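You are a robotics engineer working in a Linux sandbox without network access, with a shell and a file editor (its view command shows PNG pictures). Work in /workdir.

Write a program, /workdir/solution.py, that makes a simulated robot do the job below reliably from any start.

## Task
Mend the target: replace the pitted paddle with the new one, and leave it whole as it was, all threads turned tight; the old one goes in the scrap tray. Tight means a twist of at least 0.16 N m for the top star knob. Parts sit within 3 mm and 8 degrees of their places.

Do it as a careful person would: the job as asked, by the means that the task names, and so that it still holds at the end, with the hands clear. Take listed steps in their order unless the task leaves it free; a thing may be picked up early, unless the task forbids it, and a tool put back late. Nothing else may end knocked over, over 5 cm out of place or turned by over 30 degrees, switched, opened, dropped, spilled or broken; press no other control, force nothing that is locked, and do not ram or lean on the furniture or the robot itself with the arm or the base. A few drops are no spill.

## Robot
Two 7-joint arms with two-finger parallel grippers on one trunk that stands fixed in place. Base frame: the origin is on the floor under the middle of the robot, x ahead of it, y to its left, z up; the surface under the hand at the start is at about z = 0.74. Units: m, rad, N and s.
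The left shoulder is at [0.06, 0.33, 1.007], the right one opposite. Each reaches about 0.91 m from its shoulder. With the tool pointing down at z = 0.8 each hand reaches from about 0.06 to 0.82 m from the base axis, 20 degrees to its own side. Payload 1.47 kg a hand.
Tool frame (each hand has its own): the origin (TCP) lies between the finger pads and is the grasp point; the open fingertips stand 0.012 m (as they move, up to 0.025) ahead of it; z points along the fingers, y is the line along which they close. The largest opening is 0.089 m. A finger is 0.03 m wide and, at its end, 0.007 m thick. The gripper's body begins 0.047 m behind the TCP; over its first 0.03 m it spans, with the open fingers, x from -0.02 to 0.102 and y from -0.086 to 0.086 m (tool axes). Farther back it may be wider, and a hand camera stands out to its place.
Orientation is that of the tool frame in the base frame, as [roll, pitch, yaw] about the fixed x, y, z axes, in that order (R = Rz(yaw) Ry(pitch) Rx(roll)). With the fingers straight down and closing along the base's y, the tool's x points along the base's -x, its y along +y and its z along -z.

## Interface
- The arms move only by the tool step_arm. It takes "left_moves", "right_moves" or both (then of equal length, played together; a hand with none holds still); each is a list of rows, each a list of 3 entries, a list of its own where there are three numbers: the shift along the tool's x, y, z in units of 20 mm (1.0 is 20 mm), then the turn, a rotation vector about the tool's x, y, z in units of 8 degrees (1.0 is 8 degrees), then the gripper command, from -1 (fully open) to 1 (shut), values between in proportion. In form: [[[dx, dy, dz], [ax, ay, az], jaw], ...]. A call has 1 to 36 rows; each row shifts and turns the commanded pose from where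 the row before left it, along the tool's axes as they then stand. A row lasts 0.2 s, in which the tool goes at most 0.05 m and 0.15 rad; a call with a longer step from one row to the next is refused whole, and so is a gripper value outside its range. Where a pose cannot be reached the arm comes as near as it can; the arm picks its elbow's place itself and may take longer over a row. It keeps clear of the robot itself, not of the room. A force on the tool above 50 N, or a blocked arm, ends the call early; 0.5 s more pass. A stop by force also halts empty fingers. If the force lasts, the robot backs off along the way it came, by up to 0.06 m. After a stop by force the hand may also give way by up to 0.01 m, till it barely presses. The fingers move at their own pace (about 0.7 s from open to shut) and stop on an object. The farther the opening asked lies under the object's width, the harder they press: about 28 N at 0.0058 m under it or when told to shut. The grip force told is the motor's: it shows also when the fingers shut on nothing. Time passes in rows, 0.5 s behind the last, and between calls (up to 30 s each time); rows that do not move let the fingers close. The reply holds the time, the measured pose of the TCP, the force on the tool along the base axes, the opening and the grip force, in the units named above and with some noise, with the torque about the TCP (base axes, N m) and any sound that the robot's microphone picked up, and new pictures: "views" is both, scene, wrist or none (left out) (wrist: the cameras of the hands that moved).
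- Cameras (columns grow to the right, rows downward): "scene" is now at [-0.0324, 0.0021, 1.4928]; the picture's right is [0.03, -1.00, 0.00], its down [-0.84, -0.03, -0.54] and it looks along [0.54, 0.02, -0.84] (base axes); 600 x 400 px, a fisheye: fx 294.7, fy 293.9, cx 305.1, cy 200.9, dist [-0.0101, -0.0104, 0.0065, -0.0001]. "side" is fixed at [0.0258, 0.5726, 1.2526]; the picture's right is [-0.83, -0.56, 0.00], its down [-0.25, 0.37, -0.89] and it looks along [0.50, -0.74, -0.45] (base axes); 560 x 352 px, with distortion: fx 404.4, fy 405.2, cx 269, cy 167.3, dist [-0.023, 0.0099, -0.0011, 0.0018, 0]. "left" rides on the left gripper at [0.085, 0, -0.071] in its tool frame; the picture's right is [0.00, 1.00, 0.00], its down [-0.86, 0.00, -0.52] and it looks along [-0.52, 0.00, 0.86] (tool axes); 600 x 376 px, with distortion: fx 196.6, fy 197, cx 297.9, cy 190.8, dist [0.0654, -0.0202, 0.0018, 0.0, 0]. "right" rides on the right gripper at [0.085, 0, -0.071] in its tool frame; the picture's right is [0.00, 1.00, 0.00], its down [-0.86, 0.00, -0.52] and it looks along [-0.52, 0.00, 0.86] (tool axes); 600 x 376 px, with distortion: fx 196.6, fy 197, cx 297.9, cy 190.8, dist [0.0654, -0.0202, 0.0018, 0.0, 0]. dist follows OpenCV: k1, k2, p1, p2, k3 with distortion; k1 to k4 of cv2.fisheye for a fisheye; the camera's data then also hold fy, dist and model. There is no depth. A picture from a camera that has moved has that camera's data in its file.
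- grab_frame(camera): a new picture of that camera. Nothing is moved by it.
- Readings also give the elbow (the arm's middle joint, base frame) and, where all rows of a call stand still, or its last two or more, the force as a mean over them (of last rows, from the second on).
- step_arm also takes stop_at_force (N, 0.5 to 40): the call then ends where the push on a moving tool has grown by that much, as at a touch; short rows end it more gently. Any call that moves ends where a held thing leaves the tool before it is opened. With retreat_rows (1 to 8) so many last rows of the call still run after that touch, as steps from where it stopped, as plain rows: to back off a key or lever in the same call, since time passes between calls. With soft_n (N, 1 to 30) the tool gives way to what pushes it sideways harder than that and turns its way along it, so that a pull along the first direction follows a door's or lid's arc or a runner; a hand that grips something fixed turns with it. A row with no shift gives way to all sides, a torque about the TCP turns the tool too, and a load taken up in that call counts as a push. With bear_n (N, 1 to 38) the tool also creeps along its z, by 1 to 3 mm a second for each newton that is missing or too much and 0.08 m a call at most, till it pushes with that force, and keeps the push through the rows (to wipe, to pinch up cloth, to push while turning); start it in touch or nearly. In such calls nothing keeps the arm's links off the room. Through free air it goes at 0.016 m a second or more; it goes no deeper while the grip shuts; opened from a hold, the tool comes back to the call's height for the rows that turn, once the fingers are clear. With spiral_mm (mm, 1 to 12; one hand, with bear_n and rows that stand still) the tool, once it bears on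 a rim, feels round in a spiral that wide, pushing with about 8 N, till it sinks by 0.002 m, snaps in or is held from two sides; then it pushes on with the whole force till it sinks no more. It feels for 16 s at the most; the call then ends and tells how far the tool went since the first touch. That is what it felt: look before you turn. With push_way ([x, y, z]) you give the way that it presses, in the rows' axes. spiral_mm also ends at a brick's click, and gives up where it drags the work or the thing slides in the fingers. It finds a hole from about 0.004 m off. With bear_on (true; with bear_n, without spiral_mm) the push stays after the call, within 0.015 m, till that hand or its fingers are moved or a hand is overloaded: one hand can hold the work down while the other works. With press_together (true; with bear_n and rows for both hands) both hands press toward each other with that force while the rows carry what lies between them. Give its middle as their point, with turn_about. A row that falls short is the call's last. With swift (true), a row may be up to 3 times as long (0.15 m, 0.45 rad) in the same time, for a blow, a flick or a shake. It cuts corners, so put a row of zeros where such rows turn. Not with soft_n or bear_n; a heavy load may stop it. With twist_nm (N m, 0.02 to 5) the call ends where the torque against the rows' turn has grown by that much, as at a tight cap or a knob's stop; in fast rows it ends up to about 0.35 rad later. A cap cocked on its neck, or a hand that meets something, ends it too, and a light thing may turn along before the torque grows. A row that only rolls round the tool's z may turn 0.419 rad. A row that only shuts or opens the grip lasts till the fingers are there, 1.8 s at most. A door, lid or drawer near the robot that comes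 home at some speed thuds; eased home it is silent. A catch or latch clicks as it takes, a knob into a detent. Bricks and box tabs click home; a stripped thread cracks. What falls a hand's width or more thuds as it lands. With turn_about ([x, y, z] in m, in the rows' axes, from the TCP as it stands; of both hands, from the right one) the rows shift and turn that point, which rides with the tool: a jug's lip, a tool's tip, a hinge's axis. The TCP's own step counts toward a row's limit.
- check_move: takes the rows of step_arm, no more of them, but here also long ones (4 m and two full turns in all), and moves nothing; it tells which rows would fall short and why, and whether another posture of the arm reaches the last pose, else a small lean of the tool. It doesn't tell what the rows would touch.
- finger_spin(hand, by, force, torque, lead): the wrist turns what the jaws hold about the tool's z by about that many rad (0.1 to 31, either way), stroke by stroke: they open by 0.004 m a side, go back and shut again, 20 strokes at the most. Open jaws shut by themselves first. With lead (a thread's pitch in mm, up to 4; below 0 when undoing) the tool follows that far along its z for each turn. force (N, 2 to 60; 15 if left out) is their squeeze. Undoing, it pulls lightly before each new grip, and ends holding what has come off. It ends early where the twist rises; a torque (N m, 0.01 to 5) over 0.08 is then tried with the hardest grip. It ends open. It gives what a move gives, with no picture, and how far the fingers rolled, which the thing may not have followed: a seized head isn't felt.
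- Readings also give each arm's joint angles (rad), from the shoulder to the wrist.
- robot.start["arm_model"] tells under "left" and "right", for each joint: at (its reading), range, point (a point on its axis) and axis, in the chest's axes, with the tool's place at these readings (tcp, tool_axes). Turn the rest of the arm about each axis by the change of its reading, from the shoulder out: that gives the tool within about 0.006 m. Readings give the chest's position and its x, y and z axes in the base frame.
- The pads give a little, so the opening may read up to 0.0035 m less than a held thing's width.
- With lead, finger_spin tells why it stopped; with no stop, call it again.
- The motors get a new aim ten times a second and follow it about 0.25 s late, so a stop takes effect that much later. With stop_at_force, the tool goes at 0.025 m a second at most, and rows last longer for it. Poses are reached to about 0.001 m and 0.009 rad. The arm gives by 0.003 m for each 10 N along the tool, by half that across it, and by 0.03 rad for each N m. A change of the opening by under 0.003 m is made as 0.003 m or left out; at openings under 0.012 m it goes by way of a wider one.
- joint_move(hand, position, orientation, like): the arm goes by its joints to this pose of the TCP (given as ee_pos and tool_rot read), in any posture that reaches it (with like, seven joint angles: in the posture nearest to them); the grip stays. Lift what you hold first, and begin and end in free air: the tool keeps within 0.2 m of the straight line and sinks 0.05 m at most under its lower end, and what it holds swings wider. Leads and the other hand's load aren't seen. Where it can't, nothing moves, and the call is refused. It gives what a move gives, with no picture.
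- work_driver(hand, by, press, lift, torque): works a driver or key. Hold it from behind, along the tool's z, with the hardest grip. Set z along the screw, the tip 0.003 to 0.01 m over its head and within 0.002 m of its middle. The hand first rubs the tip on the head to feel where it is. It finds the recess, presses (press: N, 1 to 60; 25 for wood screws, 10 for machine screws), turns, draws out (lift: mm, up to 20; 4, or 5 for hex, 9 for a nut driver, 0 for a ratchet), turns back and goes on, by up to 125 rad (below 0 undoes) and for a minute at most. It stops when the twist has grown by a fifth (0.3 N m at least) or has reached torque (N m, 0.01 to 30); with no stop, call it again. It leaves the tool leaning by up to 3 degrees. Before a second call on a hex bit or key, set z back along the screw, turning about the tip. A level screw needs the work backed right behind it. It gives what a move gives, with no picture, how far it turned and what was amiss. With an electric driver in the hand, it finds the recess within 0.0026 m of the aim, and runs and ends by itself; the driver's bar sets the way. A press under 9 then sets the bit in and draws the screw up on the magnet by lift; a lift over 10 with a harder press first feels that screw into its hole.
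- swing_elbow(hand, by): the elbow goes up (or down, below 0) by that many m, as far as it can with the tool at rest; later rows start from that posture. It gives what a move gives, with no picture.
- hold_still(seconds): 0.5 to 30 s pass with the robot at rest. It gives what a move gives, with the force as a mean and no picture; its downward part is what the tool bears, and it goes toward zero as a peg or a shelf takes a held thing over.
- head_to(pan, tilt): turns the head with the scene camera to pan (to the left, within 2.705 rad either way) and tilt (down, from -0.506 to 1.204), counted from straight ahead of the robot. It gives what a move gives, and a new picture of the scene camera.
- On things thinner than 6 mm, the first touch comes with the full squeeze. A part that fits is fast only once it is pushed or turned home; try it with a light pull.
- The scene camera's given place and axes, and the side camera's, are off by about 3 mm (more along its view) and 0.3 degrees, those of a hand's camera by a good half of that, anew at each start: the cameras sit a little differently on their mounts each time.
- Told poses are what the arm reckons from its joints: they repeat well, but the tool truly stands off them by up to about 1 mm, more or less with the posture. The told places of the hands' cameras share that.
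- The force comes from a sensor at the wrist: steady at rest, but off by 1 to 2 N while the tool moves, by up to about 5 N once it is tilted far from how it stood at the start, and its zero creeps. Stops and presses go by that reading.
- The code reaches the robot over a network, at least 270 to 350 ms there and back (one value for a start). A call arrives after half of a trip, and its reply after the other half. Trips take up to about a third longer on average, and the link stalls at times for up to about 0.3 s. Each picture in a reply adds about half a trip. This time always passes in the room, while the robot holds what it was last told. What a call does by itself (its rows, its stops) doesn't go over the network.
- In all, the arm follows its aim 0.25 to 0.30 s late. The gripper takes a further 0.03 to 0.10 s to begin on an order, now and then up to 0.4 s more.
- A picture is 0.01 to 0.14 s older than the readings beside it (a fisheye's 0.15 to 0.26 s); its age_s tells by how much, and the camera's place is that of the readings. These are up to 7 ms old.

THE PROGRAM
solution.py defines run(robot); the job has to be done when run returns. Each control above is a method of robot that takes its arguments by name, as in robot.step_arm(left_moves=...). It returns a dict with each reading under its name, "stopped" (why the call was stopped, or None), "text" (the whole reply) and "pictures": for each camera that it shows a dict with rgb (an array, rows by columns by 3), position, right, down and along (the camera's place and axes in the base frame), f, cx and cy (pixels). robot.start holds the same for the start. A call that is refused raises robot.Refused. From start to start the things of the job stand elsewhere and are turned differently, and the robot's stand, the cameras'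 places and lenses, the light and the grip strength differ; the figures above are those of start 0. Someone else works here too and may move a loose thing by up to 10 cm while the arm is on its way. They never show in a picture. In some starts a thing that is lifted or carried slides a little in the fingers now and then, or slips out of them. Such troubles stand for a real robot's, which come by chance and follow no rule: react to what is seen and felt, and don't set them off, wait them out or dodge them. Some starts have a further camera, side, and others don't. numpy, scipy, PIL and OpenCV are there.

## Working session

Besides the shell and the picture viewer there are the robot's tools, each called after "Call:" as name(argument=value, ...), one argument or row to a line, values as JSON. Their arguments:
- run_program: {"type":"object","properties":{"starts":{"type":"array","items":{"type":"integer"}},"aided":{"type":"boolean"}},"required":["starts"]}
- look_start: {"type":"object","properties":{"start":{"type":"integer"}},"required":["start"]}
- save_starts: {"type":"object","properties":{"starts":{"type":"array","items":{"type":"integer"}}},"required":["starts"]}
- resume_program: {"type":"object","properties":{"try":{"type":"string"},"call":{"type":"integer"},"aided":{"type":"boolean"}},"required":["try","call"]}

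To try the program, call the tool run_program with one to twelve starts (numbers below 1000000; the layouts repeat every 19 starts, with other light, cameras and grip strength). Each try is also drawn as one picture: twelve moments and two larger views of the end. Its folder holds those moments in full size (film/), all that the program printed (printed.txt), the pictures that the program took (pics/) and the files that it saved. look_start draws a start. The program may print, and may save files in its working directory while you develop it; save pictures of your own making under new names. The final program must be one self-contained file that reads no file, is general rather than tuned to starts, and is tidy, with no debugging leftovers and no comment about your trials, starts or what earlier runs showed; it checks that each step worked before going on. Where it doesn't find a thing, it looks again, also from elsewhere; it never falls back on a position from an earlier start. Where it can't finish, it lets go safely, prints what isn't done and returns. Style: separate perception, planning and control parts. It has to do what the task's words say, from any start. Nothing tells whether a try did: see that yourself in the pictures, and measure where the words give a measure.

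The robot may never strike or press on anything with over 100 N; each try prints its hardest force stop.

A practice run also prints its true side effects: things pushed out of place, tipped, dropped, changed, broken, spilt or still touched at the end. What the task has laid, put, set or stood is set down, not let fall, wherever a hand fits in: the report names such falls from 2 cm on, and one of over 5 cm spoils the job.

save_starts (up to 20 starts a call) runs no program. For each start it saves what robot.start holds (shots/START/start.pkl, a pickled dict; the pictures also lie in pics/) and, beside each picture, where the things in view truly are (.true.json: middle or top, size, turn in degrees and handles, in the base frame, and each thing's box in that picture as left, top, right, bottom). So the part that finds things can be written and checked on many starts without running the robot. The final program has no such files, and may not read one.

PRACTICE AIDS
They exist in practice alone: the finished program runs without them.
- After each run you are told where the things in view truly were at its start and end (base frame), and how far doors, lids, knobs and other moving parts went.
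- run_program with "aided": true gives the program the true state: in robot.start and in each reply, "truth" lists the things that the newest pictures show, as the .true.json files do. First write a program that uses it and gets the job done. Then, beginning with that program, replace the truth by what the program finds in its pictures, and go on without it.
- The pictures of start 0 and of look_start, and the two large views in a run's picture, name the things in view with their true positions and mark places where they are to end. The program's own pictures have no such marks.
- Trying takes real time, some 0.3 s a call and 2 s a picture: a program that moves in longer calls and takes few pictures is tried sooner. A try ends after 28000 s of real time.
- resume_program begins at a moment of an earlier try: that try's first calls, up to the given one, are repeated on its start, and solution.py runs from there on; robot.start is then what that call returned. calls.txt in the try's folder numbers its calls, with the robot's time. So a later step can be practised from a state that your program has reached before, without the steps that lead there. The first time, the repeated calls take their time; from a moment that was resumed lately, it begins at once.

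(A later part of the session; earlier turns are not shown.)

```bash
cd /workdir; ls; ls runs | tail -20; wc -l src/*.py; cat build.sh
```

```text
__pycache__
build.sh
dev
dump.py
pics
runs
shots
solution.py
src
start0
005_start1
005_start10
005_start11
005_start12
005_start13
005_start14
005_start16
005_start18
005_start3
005_start4
005_start6
005_start9
006_start0
007_start0
008_start0
009_start0
010_start0
011_start0
012_start0
012_start4
  198 src/10_geometry.py
  116 src/20_models.py
  135 src/30_views.py
  115 src/35_fit.py
   76 src/40_search.py
  145 src/45_scene.py
  169 src/50_planning.py
  128 src/60_control.py
  498 src/70_job.py
 1580 total
#!/bin/sh
cd /workdir; cat src/*.py > solution.py; [ "$1" = dev ] && cat dev/shim.py >> solution.py; python3 -m py_compile solution.py; wc -l solution.py
```

```bash
cd /workdir; cat src/10_geometry.py src/20_models.py
```

```text
import functools
import itertools

import cv2
import numpy as np
from scipy import ndimage
from scipy.spatial import KDTree
from scipy.spatial.transform import Rotation

# ============================================================================
# Geometry: poses are 4 x 4 matrices, lengths are metres, angles are degrees
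# ============================================================================

X, Y, Z = np.eye(3)


def shift(x=0.0, y=0.0, z=0.0):
    pose = np.eye(4)
    pose[:3, 3] = x, y, z
    return pose


def turn(axis, degrees=1.0):
    pose = np.eye(4)
    pose[:3, :3] = Rotation.from_rotvec(np.radians(degrees) * np.asarray(axis, float)).as_matrix()
    return pose


def twist(values):
    """A small motion, given as three shifts and a rotation vector."""
    return shift(*values[:3]) @ turn(values[3:])


def untwist(pose):
    return np.r_[pose[:3, 3], Rotation.from_matrix(pose[:3, :3]).as_rotvec(degrees=True)]


def inv(pose):
    return np.linalg.inv(pose)


def carry(pose, points):
    return np.asarray(points, float) @ pose[:3, :3].T + pose[:3, 3]


def unit(vectors):
    return vectors / np.maximum(np.linalg.norm(vectors, axis=-1, keepdims=True), 1e-12)


def wrap(degrees):
    return (degrees + 180.0) % 360.0 - 180.0


def heading(pose):
    """The compass direction of a pose's x axis."""
    return np.degrees(np.arctan2(pose[1, 0], pose[0, 0]))


def tilt(pose):
    """The angle between a pose's z axis and the vertical."""
    return np.degrees(np.arccos(np.clip(pose[2, 2], -1.0, 1.0)))


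def level(x, y, z, yaw=0.0):
    return shift(x, y, z) @ turn(Z, yaw)


def spun(pose, about, degrees):
    """A pose turned about the upright axis through a point."""
    return level(*about, degrees) @ shift(*-np.asarray(about)) @ pose


def gap(a, b):
    """Distance and angle between two poses."""
    step = untwist(inv(a) @ b)
    return np.linalg.norm(step[:3]), np.linalg.norm(step[3:])


def blend(a, b, share):
    pose = a @ turn(untwist(inv(a) @ b)[3:], share)
    pose[:3, 3] = a[:3, 3] + share * (b[:3, 3] - a[:3, 3])
    return pose


class Prism:
    """A convex polygon drawn out along z, of one material (its tint)."""

    FACES = 34

    def __init__(self, polygon, low, high, tint, place=np.eye(4)):
        count = len(polygon)
        below = np.c_[polygon, np.full(count, low)]
        above = np.c_[polygon, np.full(count, high)]
        sides = unit(np.cross(np.roll(below, -1, 0) - below, Z))
        normals = np.vstack([sides, Z, -Z]) @ place[:3, :3].T
        below, above = carry(place, below), carry(place, above)
        offsets = np.sum(normals * np.vstack([below, above[0], below[0]]), 1)
        spare = self.FACES - count - 2
        self.normals = np.vstack([normals, np.tile(normals[0], (spare, 1))])
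        self.offsets = np.r_[offsets, np.full(spare, offsets[0])]
        side = np.arange(count)
        self.starts = np.vstack([above, below, below])
        self.ends = np.vstack([np.roll(above, -1, 0), np.roll(below, -1, 0), above])
        self.between = np.c_[np.tile(side, 3), np.r_[np.full(count, count), np.full(count, count + 1), np.roll(side, 1)]]
        self.corners = np.vstack([below, above])
        self.middle = self.corners.mean(0)
        self.tint = tint

    def skin(self, spacing):
        """Points spread over the prism's surface."""
        def run(start, end):
            return np.linspace(start, end, 2 + int(np.linalg.norm(end - start, axis=-1).max() / spacing)).reshape(-1, 3)

        rims = [np.vstack([run(a, b) for a, b in zip(ring, np.roll(ring, -1, 0))]) for ring in np.split(self.corners, 2)]
        points = np.vstack([run(*rims)] + [run(rim, rim.mean(0)) for rim in rims])
        return points[np.unique(np.round(points / spacing * 1.5), axis=0, return_index=True)[1]]


def box(xs, ys, zs, tint, place=np.eye(4)):
    (x0, x1), (y0, y1) = sorted(xs), sorted(ys)
    return Prism(np.array([[x0, y0], [x1, y0], [x1, y1], [x0, y1]]), *zs, tint, place)


def cylinder(radius, low, high, tint, place=np.eye(4)):
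    angles = np.linspace(0, 2 * np.pi, Prism.FACES - 2, endpoint=False)
    return Prism(1.003 * radius * np.c_[np.cos(angles), np.sin(angles)], low, high, tint, place)


class Shape:
    """A rigid thing made of prisms."""

    def __init__(self, prisms):
        self.prisms = prisms
        self.normals = np.array([p.normals for p in prisms])
        self.offsets = np.array([p.offsets for p in prisms])
        self.corners = np.vstack([p.corners for p in prisms])
        self.tints = np.array([p.tint for p in prisms])
        self.middle = (self.corners.min(0) + self.corners.max(0)) / 2
        self.radius = np.linalg.norm(self.corners - self.middle, axis=1).max()

    def cast(self, eye, rays):
        """For each ray from the eye: how far it goes to the shape, and the tint that it meets."""
        slope = (rays @ self.normals.reshape(-1, 3).T).reshape(len(rays), *self.offsets.shape)
        slope[np.abs(slope) < 1e-9] = 1e-9
        reach = (self.offsets - self.normals @ eye) / slope
        enter = np.where(slope < 0, reach, -np.inf).max(2)
        leave = np.where(slope > 0, reach, np.inf).min(2)
        enter[(enter > leave) | (enter < 0)] = np.inf
        return enter.min(1), np.where(np.isfinite(enter.min(1)), self.tints[enter.argmin(1)], "")

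    def distance(self, points):
        """How far points lie outside the shape, at the least."""
        return np.min([(points @ p.normals.T - p.offsets).max(1) for p in self.prisms], 0)

    def outline(self, eye, spacing):
        """Points on the outlines of the prisms as the eye sees them, with outward directions and tints."""
        points, outward, tints = [], [], []
        for prism in self.prisms:
            facing = (prism.normals @ eye > prism.offsets)[prism.between]
            rim = facing[:, 0] != facing[:, 1]
            if not rim.any():
                continue
            start, run = prism.starts[rim], prism.ends[rim] - prism.starts[rim]
            sight = start + run / 2 - eye
            across = np.cross(run, unit(sight))
            length = np.linalg.norm(across, axis=1) / np.linalg.norm(sight, axis=1)
            total = np.cumsum(length)
            at = np.arange(spacing / 2, total[-1], spacing)
            edge = np.searchsorted(total, at)
            spots = start[edge] + run[edge] * (1 - (total[edge] - at) / length[edge])[:, None]
            across = unit(across[edge])
            points.append(spots)
            outward.append(across * np.sign(np.sum(across * (spots - prism.middle), 1))[:, None])
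            tints += [prism.tint] * len(at)
        return np.vstack(points), np.vstack(outward), np.array(tints, dtype=self.tints.dtype)



class Body:
    """A shape at a pose in the base frame."""

    def __init__(self, shape, pose):
        self.shape, self.pose = shape, pose

    @property
    def place(self):
        return self.pose[:3, 3]

    @property
    def middle(self):
        return carry(self.pose, self.shape.middle)

    def distance(self, points):
        result = np.linalg.norm(points - self.middle, axis=1) - self.shape.radius
        near = result < 0.05
        if near.any():
            result[near] = self.shape.distance(carry(inv(self.pose), points[near]))
        return result


# ============================================================================
# Models: the sizes of the things and of the hand
# ============================================================================

TABLE = 0.74
HUB_RADIUS, HUB_HALF, BORE_RADIUS = 0.010, 0.013, 0.005
DISC_AT, DISC_RADIUS, PLATE_HALF, ARM_HALF = 0.068, 0.0222, 0.0015, 0.006
SLEEVE_RADIUS, SLEEVE_HALF = 0.009, 0.011
KNOB_RADIUS, KNOB_HALF, BOSS_RADIUS = 0.0168, 0.014, 0.009
POST_TOP, THREAD_PITCH, THREAD_LEAD_IN = 0.172, 0.00125, 0.004
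TRAY_HALF, TRAY_RIM, TRAY_FLOOR = (0.080, 0.095), 0.030, 0.004

OPEN, PALM = 0.0888, 0.047
DOWN = turn(Y, 180)


def both(size):
    return -size, size


def tube(radius, half, tint):
    return [cylinder(radius, *both(half), tint), cylinder(BORE_RADIUS, *both(half + 0.00005), "bore")]


class Kind:
    """A sort of thing: its shape, the coloured mark to look for, the ways it can lie, and the turn that repeats it.

    A part that goes on the post has its origin in the middle of its bore, which runs along z. It is 2 * half long
    and girth wide where it is gripped."""

    def __init__(self, prisms, mark, rests, period=360, half=0.0, girth=0.0, reversible=False):
        self.shape, self.mark = Shape(prisms), Shape(mark)
        self.rests = [shift(z=TABLE) @ rest for rest in rests]
        self.period, self.half, self.girth, self.reversible = period, half, girth, reversible


def paddle_kind(tint):
    blade = [box((HUB_RADIUS - 0.001, DISC_AT - DISC_RADIUS + 0.002), both(PLATE_HALF), both(ARM_HALF), tint),
             cylinder(DISC_RADIUS, *both(PLATE_HALF), tint, shift(DISC_AT) @ turn(X, 90))]
    rests = shift(z=0.014) @ turn(Y, -7), shift(z=HUB_RADIUS) @ turn(Y, 3) @ turn(X, 90)
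    return Kind(tube(HUB_RADIUS, HUB_HALF, "steel") + blade, blade,
                [shift(z=raised) @ rest for raised in (0, 0.012) for rest in rests], 360, HUB_HALF, 2 * HUB_RADIUS, True)


def sleeve_kind():
    prisms = tube(SLEEVE_RADIUS, SLEEVE_HALF, "brass")
    rests = shift(z=SLEEVE_HALF), shift(z=SLEEVE_RADIUS) @ turn(Y, 90)
    return Kind(prisms, prisms[:1], rests, 180, SLEEVE_HALF, 2 * SLEEVE_RADIUS, True)


def knob_kind():
    top = KNOB_HALF - 0.0012
    prisms = [cylinder(BOSS_RADIUS, -KNOB_HALF, 0, "black"), cylinder(0.0142, 0, top, "black")]
    prisms += [cylinder(0.005, 0, top, "black", turn(Z, 30 + 60 * i) @ shift(KNOB_RADIUS - 0.005)) for i in range(6)]
    rests = shift(z=KNOB_HALF), shift(z=KNOB_HALF) @ turn(Y, 180), shift(z=0.016) @ turn(Y, 90)
    return Kind(prisms, prisms, rests, 360, KNOB_HALF, 2 * KNOB_RADIUS)


def stand_kind():
    base = box(both(0.075), both(0.060), (0, 0.010), "black")
    return Kind([base, cylinder(0.009, 0.010, 0.036, "black"), cylinder(0.004, 0.036, POST_TOP, "steel")],
                [base], [np.eye(4)])


def block_kind():
    plate = box(both(0.055), both(0.105), (0, 0.014), "wood")
    pegs = [cylinder(radius, 0.014, top, "wood", shift(-0.035, y))
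            for y in (-0.075, 0.0, 0.075) for radius, top in ((0.009, 0.025), (0.0045, 0.050))]
    return Kind([plate] + pegs, [plate], [np.eye(4)], 180)


def tray_kind():
    x, y = TRAY_HALF
    walls = [box((side * (x - 0.003), side * x), both(y), (0, TRAY_RIM), "red") for side in (-1, 1)]
    walls += [box(both(x), (side * (y - 0.003), side * y), (0, TRAY_RIM), "red") for side in (-1, 1)]
    return Kind(walls + [box(both(x), both(y), (0, TRAY_FLOOR), "red")],
                [box(both(x), both(y), (0, TRAY_RIM), "red")], [np.eye(4)], 180)


KINDS = {"stand": stand_kind(), "block": block_kind(), "tray": tray_kind(), "knob": knob_kind(),
         "white paddle": paddle_kind("white"), "yellow paddle": paddle_kind("yellow"),
         "pitted paddle": paddle_kind("orange"), "new paddle": paddle_kind("orange"),
         "lower sleeve": sleeve_kind(), "upper sleeve": sleeve_kind()}

# Where each part sits on the stand, from the bottom up.
SEATS = {"white paddle": shift(z=0.049), "lower sleeve": shift(z=0.073), "pitted paddle": level(0, 0, 0.097, 180),
         "upper sleeve": shift(z=0.121), "yellow paddle": shift(z=0.145), "knob": shift(z=0.174)}


def is_paddle(name):
    return name.endswith("paddle")


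def tip_reach(width):
    """How far the fingertips stand ahead of the tool's origin; they swing on a parallel linkage."""
    return np.sqrt(0.055 ** 2 - (width / 2 - 0.009) ** 2) - 0.0297


@functools.lru_cache(maxsize=None)
def hand_shape(width):
    """The two fingers, then the palm, the wrist and the camera's bracket, drawn out backwards."""
    tip, half = tip_reach(width), width / 2
    finger = np.array([[half, tip], [half, tip - 0.075], [half + 0.042, tip - 0.075], [half + 0.007, tip]])
    upright = turn(Z, 90) @ turn(X, 90)
    return Shape([Prism(finger, *both(0.015), "hand", turn(Z, side) @ upright) for side in (0, 180)] + [
        box(both(0.021), both(half + 0.042), (-0.2, -PALM), "hand"),
        cylinder(0.045, -0.2, -0.077, "hand"),
        box((0.03, 0.103), both(0.035), (-0.2, -PALM), "hand")])


@functools.lru_cache(maxsize=None)
def hand_skin(width):
    prisms = hand_shape(width).prisms
    return np.vstack([p.skin(0.004) for p in prisms[:2]] + [p.skin(0.012) for p in prisms[2:]])
```

```bash
cd /workdir; cat src/50_planning.py src/60_control.py
```

```text
# ============================================================================
# Planning: grasps, and places to put things
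# ============================================================================

SHOULDER = np.array([0.06, -0.33])
REACH = 0.70
TRAVEL = TABLE + POST_TOP + 0.073
ROOM = 0.024


def pointing_down(place, yaw):
    return level(*place, yaw) @ DOWN


def bearing(place):
    """The compass direction of a place from the right shoulder."""
    return np.degrees(np.arctan2(*(np.asarray(place)[:2] - SHOULDER)[::-1]))


def tool_yaw(tool):
    return heading(tool @ turn(Z, 90)) - 90


def wrist_yaw(tool):
    """The tool's yaw, counted so that it lies within the turn that the right wrist can make at that place."""
    middle = bearing(tool[:3, 3]) - 175
    return middle + wrap(tool_yaw(tool) - middle)


def within_reach(place):
    """The nearest place that the right hand reaches with ease."""
    out = np.asarray(place[:2]) - SHOULDER
    return np.r_[SHOULDER + unit(out) * np.clip(np.linalg.norm(out), 0.22, REACH - 0.04), place[2]]


def clearance(tool, opening, obstacles, table=True):
    """The least distance of the hand from the obstacles and the table."""
    points = carry(tool, hand_skin(round(opening, 3)))
    return min([body.distance(points).min() for body in obstacles] + [points[:, 2].min() - TABLE] * table)


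def clutter_under(scene, tool, opening):
    """How much of the hand would come low over things that have no model, from 0 to 1."""
    points = carry(tool, hand_skin(round(opening, 3)))
    points = points[points[:, 2] < TABLE + 0.11]
    unknown = ~scene.bare[scene.plan.cells(points)]
    for body in scene.things.values():
        unknown &= body.distance(points * (1, 1, 0) + (0, 0, TABLE + 0.005)) > 0.015
    weights = np.where(points[:, 2] < TABLE + 0.022, 10.0, 1.0)
    return unknown @ weights / max(weights.sum(), 1.0)


class Grasp:
    """The tool's pose in a part's frame, the part's width there, and the opening with which to come."""

    def __init__(self, local, girth, opening, cost):
        self.local, self.girth, self.opening, self.cost = local, girth, opening, cost


def grasp_family(frame, half, girth, turns, offsets):
    """Grasps from the top of a frame in the part: at several turns, offsets along the pads, depths and openings."""
    depths = ((half + 0.003, 0), (half - 0.001, 1), (0.0078, 2.5), (0.005, 5))
    for (yaw, cost), offset, (depth, shallow), (spare, tight) in itertools.product(
            turns, offsets, depths, ((0.018, 0), (0.009, 1.5))):
        local = frame @ turn(Z, yaw) @ shift(offset, 0, half - depth + tip_reach(girth)) @ DOWN
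        yield Grasp(local, girth, girth + spare, cost + 300 * abs(offset) + shallow + tight)


def grasps_for(name, pose, on_post):
    kind = KINDS[name]
    offsets = (0.0,) if on_post or name == "knob" else (0.0, -0.004, 0.004, -0.008, 0.008)
    if not is_paddle(name):
        return grasp_family(np.eye(4), kind.half, kind.girth, [(yaw, 0) for yaw in range(0, 360, 15)], offsets)
    if tilt(pose) < 45:
        askew = (0,) if on_post else (0, -10, 10, -20, 20)
        turns = [(side + yaw, cost + 0.08 * abs(yaw)) for side, cost in ((180, 0), (0, 2)) for yaw in askew]
        return grasp_family(np.eye(4), kind.half, kind.girth, turns, offsets)
    frame = turn(X, -90 if pose[2, 1] > 0 else 90)
    return grasp_family(frame, HUB_RADIUS, 2 * HUB_HALF, [(180, 0), (0, 1)], offsets)


def grip_frame(scene, name):
    """A part's pose as grasps take it: on the post it is upright on the axis, and a round part stands level."""
    pose = scene.pose(name)
    if name in scene.stack:
        return level(*scene.post(pose[2, 3] - TABLE), heading(pose))
    if not is_paddle(name) and tilt(pose) < 20:
        return level(*pose[:3, 3], heading(pose))
    return pose


def choose_grasp(scene, name, yaw):
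    """The best grasp that the hand has room for, or None; yaw is the hand's turn so far."""
    pose, obstacles = grip_frame(scene, name), scene.besides(name)
    grasps = list(grasps_for(name, pose, name in scene.stack))
    for grasp in grasps:
        grasp.cost += abs(wrist_yaw(pose @ grasp.local) - yaw) / 400
    best, least = None, np.inf
    for grasp in sorted(grasps, key=lambda g: g.cost):
        if grasp.cost >= least:
            break
        tool = pose @ grasp.local
        room = clearance(tool, grasp.opening, obstacles)
        cost = grasp.cost + 1500 * max(0.0035 - room, 0) + 20 * clutter_under(scene, tool, grasp.opening)
        if room > 0.0008 and cost < least:
            best, least = grasp, cost
    return best


def footprint(scene, bodies):
    """The cells of the table that lie under the bodies."""
    covered = np.zeros(scene.bare.shape, np.uint8)
    for body in bodies:
        cells = np.column_stack(scene.plan.cells(carry(body.pose, body.shape.corners))[::-1])
        cv2.fillConvexPoly(covered, cv2.convexHull(cells.astype(np.int32)), 1)
    return covered > 0


def elbow_room(scene, name):
    """For each cell of the table, the distance to the nearest thing other than the named one."""
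    return ndimage.distance_transform_edt(scene.bare & ~footprint(scene, scene.besides(name))) * scene.plan.cell


def extent(name):
    """Points along a part that need room round them."""
    return [(x, 0, 0) for x in ((0, DISC_AT / 2, DISC_AT + 0.01) if is_paddle(name) else (0,))]


def resting(name, grip):
    """Of the ways in which a held part can lie on the table, the one that keeps the hand most upright."""
    kind = KINDS[name]
    rests = kind.rests[:2] if is_paddle(name) else kind.rests[:1]
    flips = (0, 180) if kind.reversible else (0,)
    return max((rest @ turn(X, flip) for rest in rests for flip in flips), key=lambda pose: tilt(pose @ inv(grip)))


def choose_spot(scene, name, grip, opening, yaw):
    """A free place near the stand to set a held part down: the part's pose there, or None."""
    room, rest = elbow_room(scene, name), resting(name, grip)
    places = scene.plan.grid[::4, ::4].reshape(-1, 2)
    out = np.linalg.norm(places - SHOULDER, axis=1)
    places = places[(room[scene.plan.cells(places)] > ROOM) & (out > 0.24) & (out < REACH - 0.03)]
    options = []
    for turned in range(0, 360, 30):
        pose = turn(Z, turned) @ rest
        free = np.min([room[scene.plan.cells(places + spot[:2])] for spot in carry(pose, extent(name))], 0)
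        from_post = places - scene.post(0)[:2]
        cost = (np.linalg.norm(from_post, axis=1) + 0.7 * np.maximum(from_post[:, 0], 0) - 6 * np.minimum(free, 0.05)
                + abs(wrist_yaw(shift(*scene.post(0)) @ pose @ inv(grip)) - yaw) / 3000)
        options += [(cost[i], shift(*places[i]) @ pose) for i in np.flatnonzero(free > ROOM)]
    for _, pose in sorted(options, key=lambda option: option[0]):
        tool = pose @ inv(grip)
        if (clearance(tool, opening, scene.besides(name), table=False) > 0.015
                and clutter_under(scene, tool, opening) < 0.15):
            return pose
    return None


def spot_is_free(scene, name, pose):
    return elbow_room(scene, name)[scene.plan.cells(carry(pose, extent(name)))].min() > ROOM - 0.006


def spot_in_tray(scene, name, grip):
    """A pose in the middle of the tray, turned so that the hand need not reach far."""
    middle = scene.things["tray"].place
    pose = level(*middle[:2], TRAY_FLOOR, bearing(middle)) @ resting(name, grip)
    return shift(*-pose[:2, :3] @ KINDS[name].shape.middle) @ pose


# ============================================================================
# Control: one arm
# ============================================================================

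class Setback(Exception):
    """A step went wrong in a way that another attempt may mend."""


class Arm:
    """Moves one hand. The aim is the pose last commanded, from which the next rows start."""

    STRIDE, SWING, ROLL = 0.045, 8.2, 23.5

    def __init__(self, robot, side):
        self.robot, self.side = robot, side
        self.read(robot.start)
        self.aim, self.opening = self.pose, OPEN
        self.lens = inv(self.pose) @ camera_pose(robot.start["pictures"][side])

    def read(self, reply):
        self.pose = shift(*reply[self.side + "_ee_pos"])
        self.pose[:3, :3] = Rotation.from_euler("xyz", reply[self.side + "_tool_rot"]).as_matrix()
        self.width = reply[self.side + "_grip_width"]
        self.twist = reply[self.side + "_ft_torque"][2]
        self.wrist = np.degrees(reply[self.side + "_joint angles"][6])
        self.stopped = reply.get("stopped") or ""

    @property
    def place(self):
        return self.pose[:3, 3]

    @property
    def body(self):
        return Body(hand_shape(round(self.width, 3)), self.pose)

    @property
    def yaw(self):
        """The right tool's yaw, counted through the turn that its wrist has made."""
        rough = bearing(self.place) - 175 - self.wrist
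        return rough + wrap(tool_yaw(self.aim) - rough)

    def follow(self, poses, openings=None, **options):
        """Goes through the poses, one row each; tells whether the arm stopped short."""
        openings = openings or [self.opening] * len(poses)
        for first in range(0, len(poses), 36):
            start, rows = self.aim, []
            for pose, self.opening in zip(poses[first:first + 36], openings[first:]):
                step = np.round(untwist(inv(self.aim) @ pose) / ([0.02] * 3 + [8] * 3), 6)
                rows.append([step[:3].tolist(), step[3:].tolist(), float(np.clip(1 - 2 * self.opening / OPEN, -1, 1))])
                self.aim = pose
            self.read(self.robot.step_arm(**{self.side + "_moves": rows}, **options))
            if "row's line" in self.stopped:
                way = self.aim[:3, 3] - start[:3, 3]
                self.aim = blend(start, self.aim, (self.place - start[:3, 3]) @ way / max(way @ way, 1e-12))
            elif self.stopped or "spiral_mm" in options:
                self.aim = self.pose
            elif "bear_n" in options:
                self.aim = shift(z=self.place[2] - self.aim[2, 3] - 0.0003 * options["bear_n"]) @ self.aim
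            if "left the tool" in self.stopped:
                raise Setback("the part slipped out of the fingers")
            if self.stopped:
                return True
        return False

    def line(self, start, end, stride=STRIDE):
        distance, angle = gap(start, end)
        count = max(int(np.ceil(max(distance / stride, angle / self.SWING))), 1)
        return [blend(start, end, (i + 1) / count) for i in range(count)]

    def run(self, poses, openings=None):
        if self.follow(poses, openings) or gap(self.pose, poses[-1])[0] > 0.006 or gap(self.pose, poses[-1])[1] > 3:
            self.aim = self.pose
            raise Setback(f"the {self.side} arm did not get where it was sent")

    def move(self, target, stride=STRIDE):
        self.run(self.line(self.aim, target, stride))

    def travel(self, target, opening=None):
        """Rises above everything, then crosses to the target, turning the way that the wrist allows."""
        start = shift(z=max(TRAVEL - self.aim[2, 3], 0)) @ self.aim
        poses = self.line(self.aim, start) + [start] if gap(start, self.aim)[0] > 0.003 else []
        rising = len(poses)
        first, last = self.yaw, wrist_yaw(target)
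        leans = spun(start, start[:3, 3], -first), spun(target, target[:3, 3], -last)
        distance, angle = gap(*leans)
        count = max(int(np.ceil(max(distance / self.STRIDE, (angle + abs(last - first)) / self.SWING))), 1)
        for share in np.arange(1, count + 1) / count:
            lean = blend(*leans, share)
            poses.append(spun(lean, lean[:3, 3], first + share * (last - first)))
        self.run(poses, [self.opening] * rising + [self.opening if opening is None else opening] * count)

    def feel(self, target, force, stride=0.005):
        """Goes slowly toward the target; tells whether it met something on the way."""
        return self.follow(self.line(self.aim, target, stride), stop_at_force=force)

    def trim(self):
        """Takes the measured place for the aimed one, so that the next move makes up the difference."""
        self.aim = shift(*self.place - self.aim[:3, 3]) @ self.aim

    def grip(self, opening):
        self.follow([self.aim], [opening])

    def holds(self, girth):
        return girth - 0.005 < self.width < girth + 0.004

    def seek_hole(self, force):
        """Bears down, feels round for the way on, and pushes as far as it goes."""
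        self.follow([self.aim] * 5, bear_n=force, spiral_mm=4, push_way=(self.aim[:3, :3].T @ -Z).tolist())

    def arc(self, start, axis, degrees, step, lead=0.0):
        """Poses that turn about an upright axis, sinking by lead in each clockwise turn."""
        count = max(int(np.ceil(abs(degrees) / step)), 1)
        return [shift(z=lead * angle / 360) @ spun(start, axis, angle) for angle in np.linspace(0, degrees, count + 1)[1:]]

    def reposture(self, target, like):
        """Goes by the joints, in the posture nearest to the given one."""
        orientation = Rotation.from_matrix(target[:3, :3]).as_euler("xyz")
        self.read(self.robot.joint_move(hand=self.side, position=target[:3, 3].tolist(),
                                        orientation=orientation.tolist(), like=like))
        self.aim = target if gap(self.pose, target)[0] < 0.003 else self.pose

    def picture(self):
        """A picture from the hand's camera, whose place also tells where the hand has come to rest."""
        picture = self.robot.grab_frame(camera=self.side)["pictures"][self.side]
        self.pose = camera_pose(picture) @ inv(self.lens)
        return picture
```

```bash
cd /workdir; cat src/70_job.py
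```

```text
# ============================================================================
# The job
# ============================================================================

SURVEY_PLACES = (0.33, -0.46), (0.45, -0.20), (0.37, 0.04)
SURVEY_HEIGHT = 1.10
RIGHT_POSTURE = [1.1, -0.6, -0.4, 2.0, -0.3, 1.7, -2.4]
LEFT_POSTURE = [0.8, -0.3, -0.2, 1.8, 0.0, 1.6, -2.5]
LEFT_REST = pointing_down((0.36, 0.36, 1.12), 0)
MEETING = level(0.45, -0.03, 1.02, 90)
STROKE, TIGHT = 290.0, 0.24
ATTEMPTS = 6


class Job:
    def __init__(self, robot):
        self.robot = robot
        self.right, self.left = Arm(robot, "right"), Arm(robot, "left")
        self.scene = Scene()
        self.held, self.grip, self.grasp = None, None, None
        self.mislaid = set()
        self.turns_off, self.knob_tight = 0.0, True

    def steps(self):
        return [("find the target and the new paddle", self.prepare),
                ("unscrew the knob", lambda: self.take_off("knob")),
                ("take off the yellow paddle", lambda: self.take_off("yellow paddle")),
                ("take off the sleeve", lambda: self.take_off("upper sleeve")),
                ("put the pitted paddle in the scrap tray", lambda: self.scrap("pitted paddle")),
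                ("put on the new paddle", lambda: self.put_on("new paddle")),
                ("put back the sleeve", lambda: self.put_on("upper sleeve")),
                ("put back the yellow paddle", lambda: self.put_on("yellow paddle")),
                ("screw the knob on tight", self.screw_on),
                ("check the target", self.inspect)]

    def do(self):
        """Works through the steps; returns those that are not done."""
        steps = self.steps()
        while steps and self.attempt(*steps[0]):
            steps.pop(0)
        self.attempt("let go and draw back", self.withdraw)
        return [title for title, _ in steps]

    def attempt(self, title, step):
        for _ in range(ATTEMPTS):
            try:
                self.recover()
                step()
                return True
            except (Setback, self.robot.Refused) as trouble:
                print(f"Trying to {title}: {trouble}")
        return False

    def recover(self):
        """Notes a part that has left the hand, and brings the hand up with care."""
        right = self.right
        if self.held and not right.holds(self.grasp.girth):
            self.mislaid.add(self.held)
            self.held = None
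        if right.place[2] < TRAVEL - 0.01:
            if not self.held and self.grasp:
                right.grip(self.grasp.opening)
            right.feel(shift(z=TRAVEL - right.aim[2, 3]) @ right.aim, 12)

    def withdraw(self):
        if self.held:
            self.park()
        self.right.travel(pointing_down((*SURVEY_PLACES[0], SURVEY_HEIGHT), -45))

    # ---- Looking ----

    def view(self):
        view = View(self.right.picture(), self.scene.mount, self.right.body)
        if self.held:
            self.scene.put(self.held, self.right.pose @ self.grip)
        return view

    def view_from(self, place, yaw):
        self.right.travel(pointing_down(within_reach(place), yaw))
        return self.view()

    def survey(self, ahead=0.0):
        """Views of the whole table: the hand's camera from three places, and the head's."""
        views, head = [], None
        for x, y in SURVEY_PLACES:
            views.append(self.view_from((x + ahead, y, SURVEY_HEIGHT), bearing((x + ahead, y)) - 20))
            if head is None:
                self.robot.head_to(pan=-0.2, tilt=0.95)
                head = View(self.robot.grab_frame(camera="scene")["pictures"]["scene"])
        return views, head

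    def circle_stand(self):
        place = (*self.scene.post(0)[:2], TRAVEL)
        yaws = [bearing(place) - turned for turned in (25, 125, 225)]
        return [self.view_from(place, yaw) for yaw in sorted(yaws, key=lambda yaw: abs(yaw - self.right.yaw))]

    def look_near(self, name, middle, turned, also=()):
        """Searches round a place with two views from either side of it."""
        yaw = bearing(middle) - 20 - turned
        views = [self.view_from(carry(level(*middle[:2], TRAVEL, yaw), (0, side, 0)), yaw) for side in (-0.07, 0.07)]
        area = [(value - 0.2, value + 0.2) for value in middle[:2]]
        return self.scene.choose(name, [*also, *self.scene.candidates(name, views, area)], views)

    def locate(self, name):
        """Finds a thing anew: round its last place, and then all over the table."""
        scene = self.scene
        on_post = []
        if name in scene.seats and name in scene.things:
            on_post = [level(*scene.seat(name)[:3, 3], heading(scene.pose(name)))]
        for turned, ahead in ((0, 0.0), (120, 0.08)):
            if name in scene.things and self.look_near(name, scene.things[name].middle, turned, on_post):
                break
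            views, head = self.survey(ahead)
            middles = [carry(pose, KINDS[name].shape.middle) for pose in scene.candidates(name, views + [head])]
            if any(self.look_near(name, middle, turned) for middle in middles[:3]):
                break
        else:
            raise Setback(f"the {name} is not to be found")
        self.mislaid.discard(name)

    def find_again(self, name):
        self.locate(name)
        raise Setback(f"the {name} was not where it had been")

    def watch(self):
        """A view from above, in which the stand and the block must still be in their places."""
        view = self.view()
        for name in ("stand", "block"):
            if name in self.scene.things and self.scene.has_left(name, view):
                self.find_again(name)
        return view

    def confirm(self, name, views):
        if not self.scene.confirm(name, views):
            self.find_again(name)

    def check_grip(self, view):
        """Measures how the held part lies in the fingers."""
        if not self.right.holds(self.grasp.girth):
            raise Setback(f"the {self.held} is not in the fingers")
        grip = self.scene.grip_on(self.held, view, self.right.pose, self.grip)
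        if grip is not None:
            self.grip = grip

    def prepare(self):
        scene = self.scene
        self.left.reposture(LEFT_REST, LEFT_POSTURE)
        self.right.reposture(pointing_down((*SURVEY_PLACES[0], SURVEY_HEIGHT), -45), RIGHT_POSTURE)
        for ahead in (0.0, 0.08, -0.05):
            views, head = self.survey(ahead)
            if scene.choose("stand", scene.candidates("stand", views + [head]), views):
                break
        else:
            raise Setback("the target is not to be found")
        for name in ("block", "tray", "new paddle"):
            scene.choose(name, scene.candidates(name, views + [head]), views)
        scene.map_table(views + [head])
        for name in ("tray", "new paddle"):
            if name not in scene.things:
                self.locate(name)
        if not scene.calibrate(self.circle_stand()):
            raise Setback("the target is not seen clearly")
        scene.seats["new paddle"] = scene.seats.pop("pitted paddle", SEATS["pitted paddle"])

    # ---- Handling parts ----

    def planned_grasp(self, name):
        self.grasp = choose_grasp(self.scene, name, self.right.yaw)
        if self.grasp is None:
            self.locate(name)
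            raise Setback(f"there is no room to grip the {name}")
        return grip_frame(self.scene, name) @ self.grasp.local

    def go_above(self, tool, opening=None):
        self.right.travel(shift(z=max(TRAVEL - tool[2, 3], 0)) @ tool, opening)

    def close_on(self, name):
        """Looks at a part from above and from close by, and shuts the fingers on it."""
        right, scene = self.right, self.scene
        if name in self.mislaid:
            self.locate(name)
        self.go_above(self.planned_grasp(name), self.grasp.opening)
        views = [self.watch()]
        if name in scene.stack:
            self.confirm("stand", views)
        self.confirm(name, views)
        if name not in scene.stack:
            self.hover(self.planned_grasp(name), 0.06)
            views.append(self.view())
            if "block" in scene.things and scene.things["block"].distance(scene.things[name].place[None])[0] < 0.05:
                self.confirm("block", views)
            self.confirm(name, views)
        tool = self.planned_grasp(name)
        self.hover(tool, 0.03 if name in scene.stack else 0.04)
        right.trim()
        if right.feel(tool, 4) and np.linalg.norm(right.place - tool[:3, 3]) > 0.002:
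            self.mislaid.add(name)
            raise Setback(f"the fingers met something on their way to the {name}")
        right.grip(0.0)
        if not right.holds(self.grasp.girth):
            self.mislaid.add(name)
            raise Setback(f"the fingers missed the {name}")
        self.held, self.grip = name, inv(self.grasp.local)

    def hover(self, tool, distance):
        """Brings the open hand to a distance short of a grasp."""
        right, target = self.right, tool @ shift(z=-distance)
        if abs(wrist_yaw(target) - right.yaw) > 25 or np.linalg.norm((target - right.aim)[:2, 3]) > 0.03:
            self.go_above(target, self.grasp.opening)
        if abs(right.opening - self.grasp.opening) > 0.002:
            right.grip(self.grasp.opening)
        right.move(target, 0.03)

    def lift(self):
        """Draws the held part straight up, slowly till it is clear of what was round it."""
        right, name = self.right, self.held
        on_post = name in self.scene.stack
        rise = self.scene.post(POST_TOP + 0.004 + KINDS[name].half)[2] - (right.aim @ self.grip)[2, 3] if on_post else 0.02
        clear = shift(z=max(rise, 0.004)) @ right.aim
        for force in (5, 9):
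            if not right.feel(clear, force):
                break
        else:
            self.let_go()
            self.mislaid.add(name)
            raise Setback(f"the {name} is caught")
        self.go_above(right.aim)
        self.scene.put(name, right.pose @ self.grip)
        if not right.holds(self.grasp.girth):
            raise Setback(f"the {name} did not come along")

    def pick(self, name):
        if self.held != name:
            self.close_on(name)
            if name == "knob" and name in self.scene.stack:
                self.unscrew()
            self.lift()

    def let_go(self):
        name, self.held = self.held, None
        self.scene.put(name, self.right.pose @ self.grip)
        self.right.grip(self.grasp.opening)

    def leave(self, name, pose):
        """Opens the hand, draws it out along the fingers, and makes sure that the part has stayed at that pose."""
        right = self.right
        self.let_go()
        self.scene.put(name, pose)
        right.move(right.aim @ shift(z=-0.05), 0.02)
        if name in self.scene.stack:
            self.go_above(right.aim)
        self.confirm(name, [self.view()])

    def set_down(self, pose):
        right, name, tool = self.right, self.held, pose @ inv(self.grip)
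        self.go_above(tool)
        right.move(shift(z=0.05) @ tool, 0.035)
        if not right.feel(shift(z=0.008) @ tool, 3):
            right.feel(shift(z=-0.012) @ tool, 2, 0.002)
        if not right.stopped or right.place[2] > tool[2, 3] + 0.007:
            self.scene.bare[self.scene.plan.cells(carry(pose, extent(name)))] = False
            raise Setback(f"the {name} did not come down on a clear surface")
        self.leave(name, pose)

    def park(self):
        scene, name = self.scene, self.held
        for _ in range(4):
            pose = choose_spot(scene, name, self.grip, self.grasp.opening, self.right.yaw)
            if pose is None:
                break
            self.go_above(pose @ inv(self.grip))
            view = self.watch()
            self.check_grip(view)
            scene.mark_clutter(view, scene.things[name])
            if spot_is_free(scene, name, pose):
                return self.set_down(pose)
        views, head = self.survey()
        scene.map_table(views + [head])
        raise Setback(f"there is no free place for the {name}")

    def take_off(self, name):
        if name in self.mislaid:
            self.locate(name)
        if name in self.scene.stack or self.held == name:
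            self.pick(name)
            self.park()

    def in_tray(self, name):
        corners = carry(inv(self.scene.pose("tray")) @ self.scene.pose(name), KINDS[name].shape.corners)
        return np.all(np.abs(corners[:, :2]) < TRAY_HALF) and corners[:, 2].min() < TRAY_FLOOR + 0.008

    def scrap(self, name):
        scene = self.scene
        if name in self.mislaid:
            self.locate(name)
        if self.held == name or not self.in_tray(name):
            self.pick(name)
            self.go_above(spot_in_tray(scene, name, self.grip) @ inv(self.grip))
            view = self.watch()
            self.check_grip(view)
            self.confirm("tray", [view])
            self.set_down(spot_in_tray(scene, name, self.grip))
        if not self.in_tray(name):
            raise Setback(f"the {name} does not lie in the tray")

    def stand_up(self):
        """Brings a paddle that was picked up flat upright: the left hand takes its disc and turns it."""
        right, left, name = self.right, self.left, self.held
        flat = max((MEETING @ turn(X, roll) for roll in (-90, 90)), key=lambda pose: tilt(pose @ inv(self.grip)))
        right.travel(flat @ inv(self.grip))
        self.check_grip(self.view())
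        right.move(flat @ inv(self.grip))
        on_disc = shift(DISC_AT + 0.017) @ turn(Y, -90)
        taking = MEETING @ turn(X, 90) @ on_disc @ turn(Z, 180)
        turned = MEETING @ on_disc @ turn(Z, 180)
        try:
            left.opening = 0.03
            left.move(taking @ shift(z=-0.07))
            if left.feel(taking, 4):
                raise Setback("the left hand met something on its way to the paddle")
            left.grip(0.0)
            self.let_go()
            right.move(right.aim @ shift(z=-0.065))
            left.move(turned)
            self.scene.put(name, MEETING)
            self.grasp = min(grasps_for(name, MEETING, True), key=lambda grasp: grasp.cost)
            right.opening = self.grasp.opening
            right.travel(MEETING @ self.grasp.local @ shift(z=-0.06))
            view = self.view()
            view.hands.append(left.body)
            if not self.scene.confirm(name, [view]):
                self.mislaid.add(name)
                raise Setback(f"the {name} is not in the left hand")
            right.feel(self.scene.pose(name) @ self.grasp.local, 4)
            right.grip(0.0)
            self.held, self.grip = name, inv(self.grasp.local)
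        finally:
            left.grip(0.03)
            left.move(left.aim @ shift(z=-0.08))
            left.move(LEFT_REST)

    # ---- Work at the post ----

    def bring_over_post(self, name):
        """Fetches a part and holds it over the post, upright; returns the pose in which it will sit."""
        scene = self.scene
        self.pick(name)
        if is_paddle(name) and abs(self.grip[2, 2]) < 0.5:
            self.stand_up()
        for looked in (False, True):
            seat = scene.seat(name)
            if not is_paddle(name):
                seat = spun(seat, seat[:3, 3], bearing(seat[:3, 3]) - 15 - tool_yaw(seat @ inv(self.grip)))
            if not looked:
                self.go_above(seat @ inv(self.grip))
                view = self.watch()
                self.check_grip(view)
                self.confirm("stand", [view])
        return seat

    def slide_on(self, seat, slack):
        """Lowers the held part onto the post as far as its seat, or as far as the post lets the palm come."""
        right, top = self.right, self.scene.post(POST_TOP)[2]
        seated = seat @ inv(self.grip)
        entry = top + KINDS[self.held].half - seat[2, 3]
        short = top - PALM + 0.003 + 0.021 * np.sin(np.radians(tilt(seated))) - seated[2, 3]
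        right.move(shift(z=entry + 0.014) @ seated, 0.015)
        right.trim()
        right.feel(shift(z=entry + 0.004) @ seated, 3)
        for force in (4, 7, 10, None):
            right.feel(shift(z=seated[2, 3] + max(short, -0.005) - right.aim[2, 3]) @ right.aim, 3)
            if right.place[2] < seated[2, 3] + max(short, 0) + slack:
                return
            if force:
                right.seek_hole(force)
        raise Setback(f"the {self.held} does not go down the post")

    def put_on(self, name):
        if name in self.mislaid:
            self.locate(name)
        if self.held == name or name not in self.scene.stack:
            seat = self.bring_over_post(name)
            self.slide_on(seat, 0.003)
            self.leave(name, seat)
        if name not in self.scene.stack:
            raise Setback(f"the {name} is not on the post")
        if is_paddle(name):
            self.true_up(name)

    def askew(self, name):
        return abs(wrap(heading(self.scene.pose(name)) - heading(self.scene.seat(name))))

    def true_up(self, name):
        """Swings a paddle on the post back into line, by closing the fingers on its disc where it belongs."""
        right, scene = self.right, self.scene
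        if self.askew(name) < 3:
            return
        swing = np.clip(wrap(heading(scene.seat(name)) - heading(scene.pose(name))), -20, 20)
        line = level(*scene.seat(name)[:3, 3], heading(scene.pose(name)) + swing)
        tool = line @ shift(DISC_AT, 0, tip_reach(0.0)) @ turn(Z, 180) @ DOWN
        self.go_above(tool, 0.07)
        if not right.feel(tool, 3):
            right.grip(0.013)
            right.grip(0.005)
            right.grip(0.02)
            scene.put(name, line)
        self.go_above(line @ turn(Z, 180) @ shift(z=0.03) @ DOWN)
        self.confirm(name, [self.view()])
        if self.askew(name) >= 3:
            raise Setback(f"the {name} is not in line yet")

    def regrip_knob(self, yaw):
        """Lets go of the knob, turns the hand to a yaw, and grips again on the post's axis."""
        right, axis = self.right, self.scene.post(0)
        start = pointing_down((*axis[:2], right.aim[2, 3]), right.yaw)
        poses = [right.aim] + right.line(right.aim, start) + right.arc(start, axis, yaw - right.yaw, right.ROLL)
        poses += poses[-1:] * 2
        right.run(poses, [self.grasp.girth + 0.012] * (len(poses) - 1) + [0.0])
        if not right.holds(self.grasp.girth):
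            raise Setback("the knob is not between the fingers")

    def unscrew(self):
        """Turns the knob stroke by stroke, till a light pull lifts it."""
        right, axis = self.right, self.scene.post(0)
        last = bearing(axis) - 15
        self.knob_tight = False
        turned = 0.0
        while turned < 12 * 360:
            stroke = last - right.yaw
            if stroke > 20:
                right.run(right.arc(right.aim, axis, stroke, right.ROLL, THREAD_PITCH))
                turned += stroke
                before = right.aim
                if not right.feel(shift(z=0.004) @ before, 3, 0.002):
                    self.turns_off = max(self.turns_off, turned / 360)
                    return
                right.move(before)
            self.regrip_knob(last - STROKE)
        self.let_go()
        raise Setback("the knob does not come off")

    def screw_on(self):
        right, scene, name = self.right, self.scene, "knob"
        if name in self.mislaid:
            self.locate(name)
        seat = self.bring_over_post(name)
        start = shift(z=scene.post(POST_TOP - THREAD_LEAD_IN + KNOB_HALF)[2] - seat[2, 3]) @ seat
        self.slide_on(start, 0.002)
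        scene.put(name, start)
        self.held, axis = None, scene.post(0)
        first, turned = bearing(axis) - 15, 0.0
        while turned < (self.turns_off + 3) * 360:
            step = right.SWING if turned == 0 else right.ROLL if turned < (self.turns_off - 1.7) * 360 else 12
            yaw = right.yaw
            stopped = right.follow(right.arc(right.aim, axis, -STROKE, step)[:36], bear_n=3, twist_nm=0.1)
            turned += yaw - right.yaw
            self.regrip_knob(first)
            if stopped and turned > 0.7 * 360 * self.turns_off and self.tighten():
                self.knob_tight = True
                break
        right.grip(self.grasp.opening)
        scene.put(name, scene.seat(name))
        self.go_above(right.aim)
        if not self.knob_tight:
            self.mislaid.add(name)
            raise Setback("the knob does not come tight")

    def tighten(self):
        """Turns the gripped knob on in small steps, till the twist is well over what counts as tight."""
        right, axis = self.right, self.scene.post(0)
        right.follow([right.aim] * 3)
        unloaded = right.twist
        for step in range(16):
            right.follow([spun(right.aim, axis, -2.5)] * 3)
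            if right.twist - unloaded > TIGHT:
                return True
            if step > 3 and right.twist - unloaded < 0.05:
                break
        return False

    def inspect(self):
        scene = self.scene
        if not scene.calibrate(self.circle_stand()):
            self.find_again("stand")
        for name in ("new paddle", "yellow paddle"):
            self.true_up(name)
        for name in scene.seats:
            if (name not in scene.stack or abs(scene.pose(name)[2, 3] - scene.seat(name)[2, 3]) > 0.003
                    or is_paddle(name) and self.askew(name) > 8):
                raise Setback(f"the {name} is not in its place")


def run(robot):
    undone = Job(robot).do()
    if undone:
        print("Not done: " + "; ".join(undone))
```

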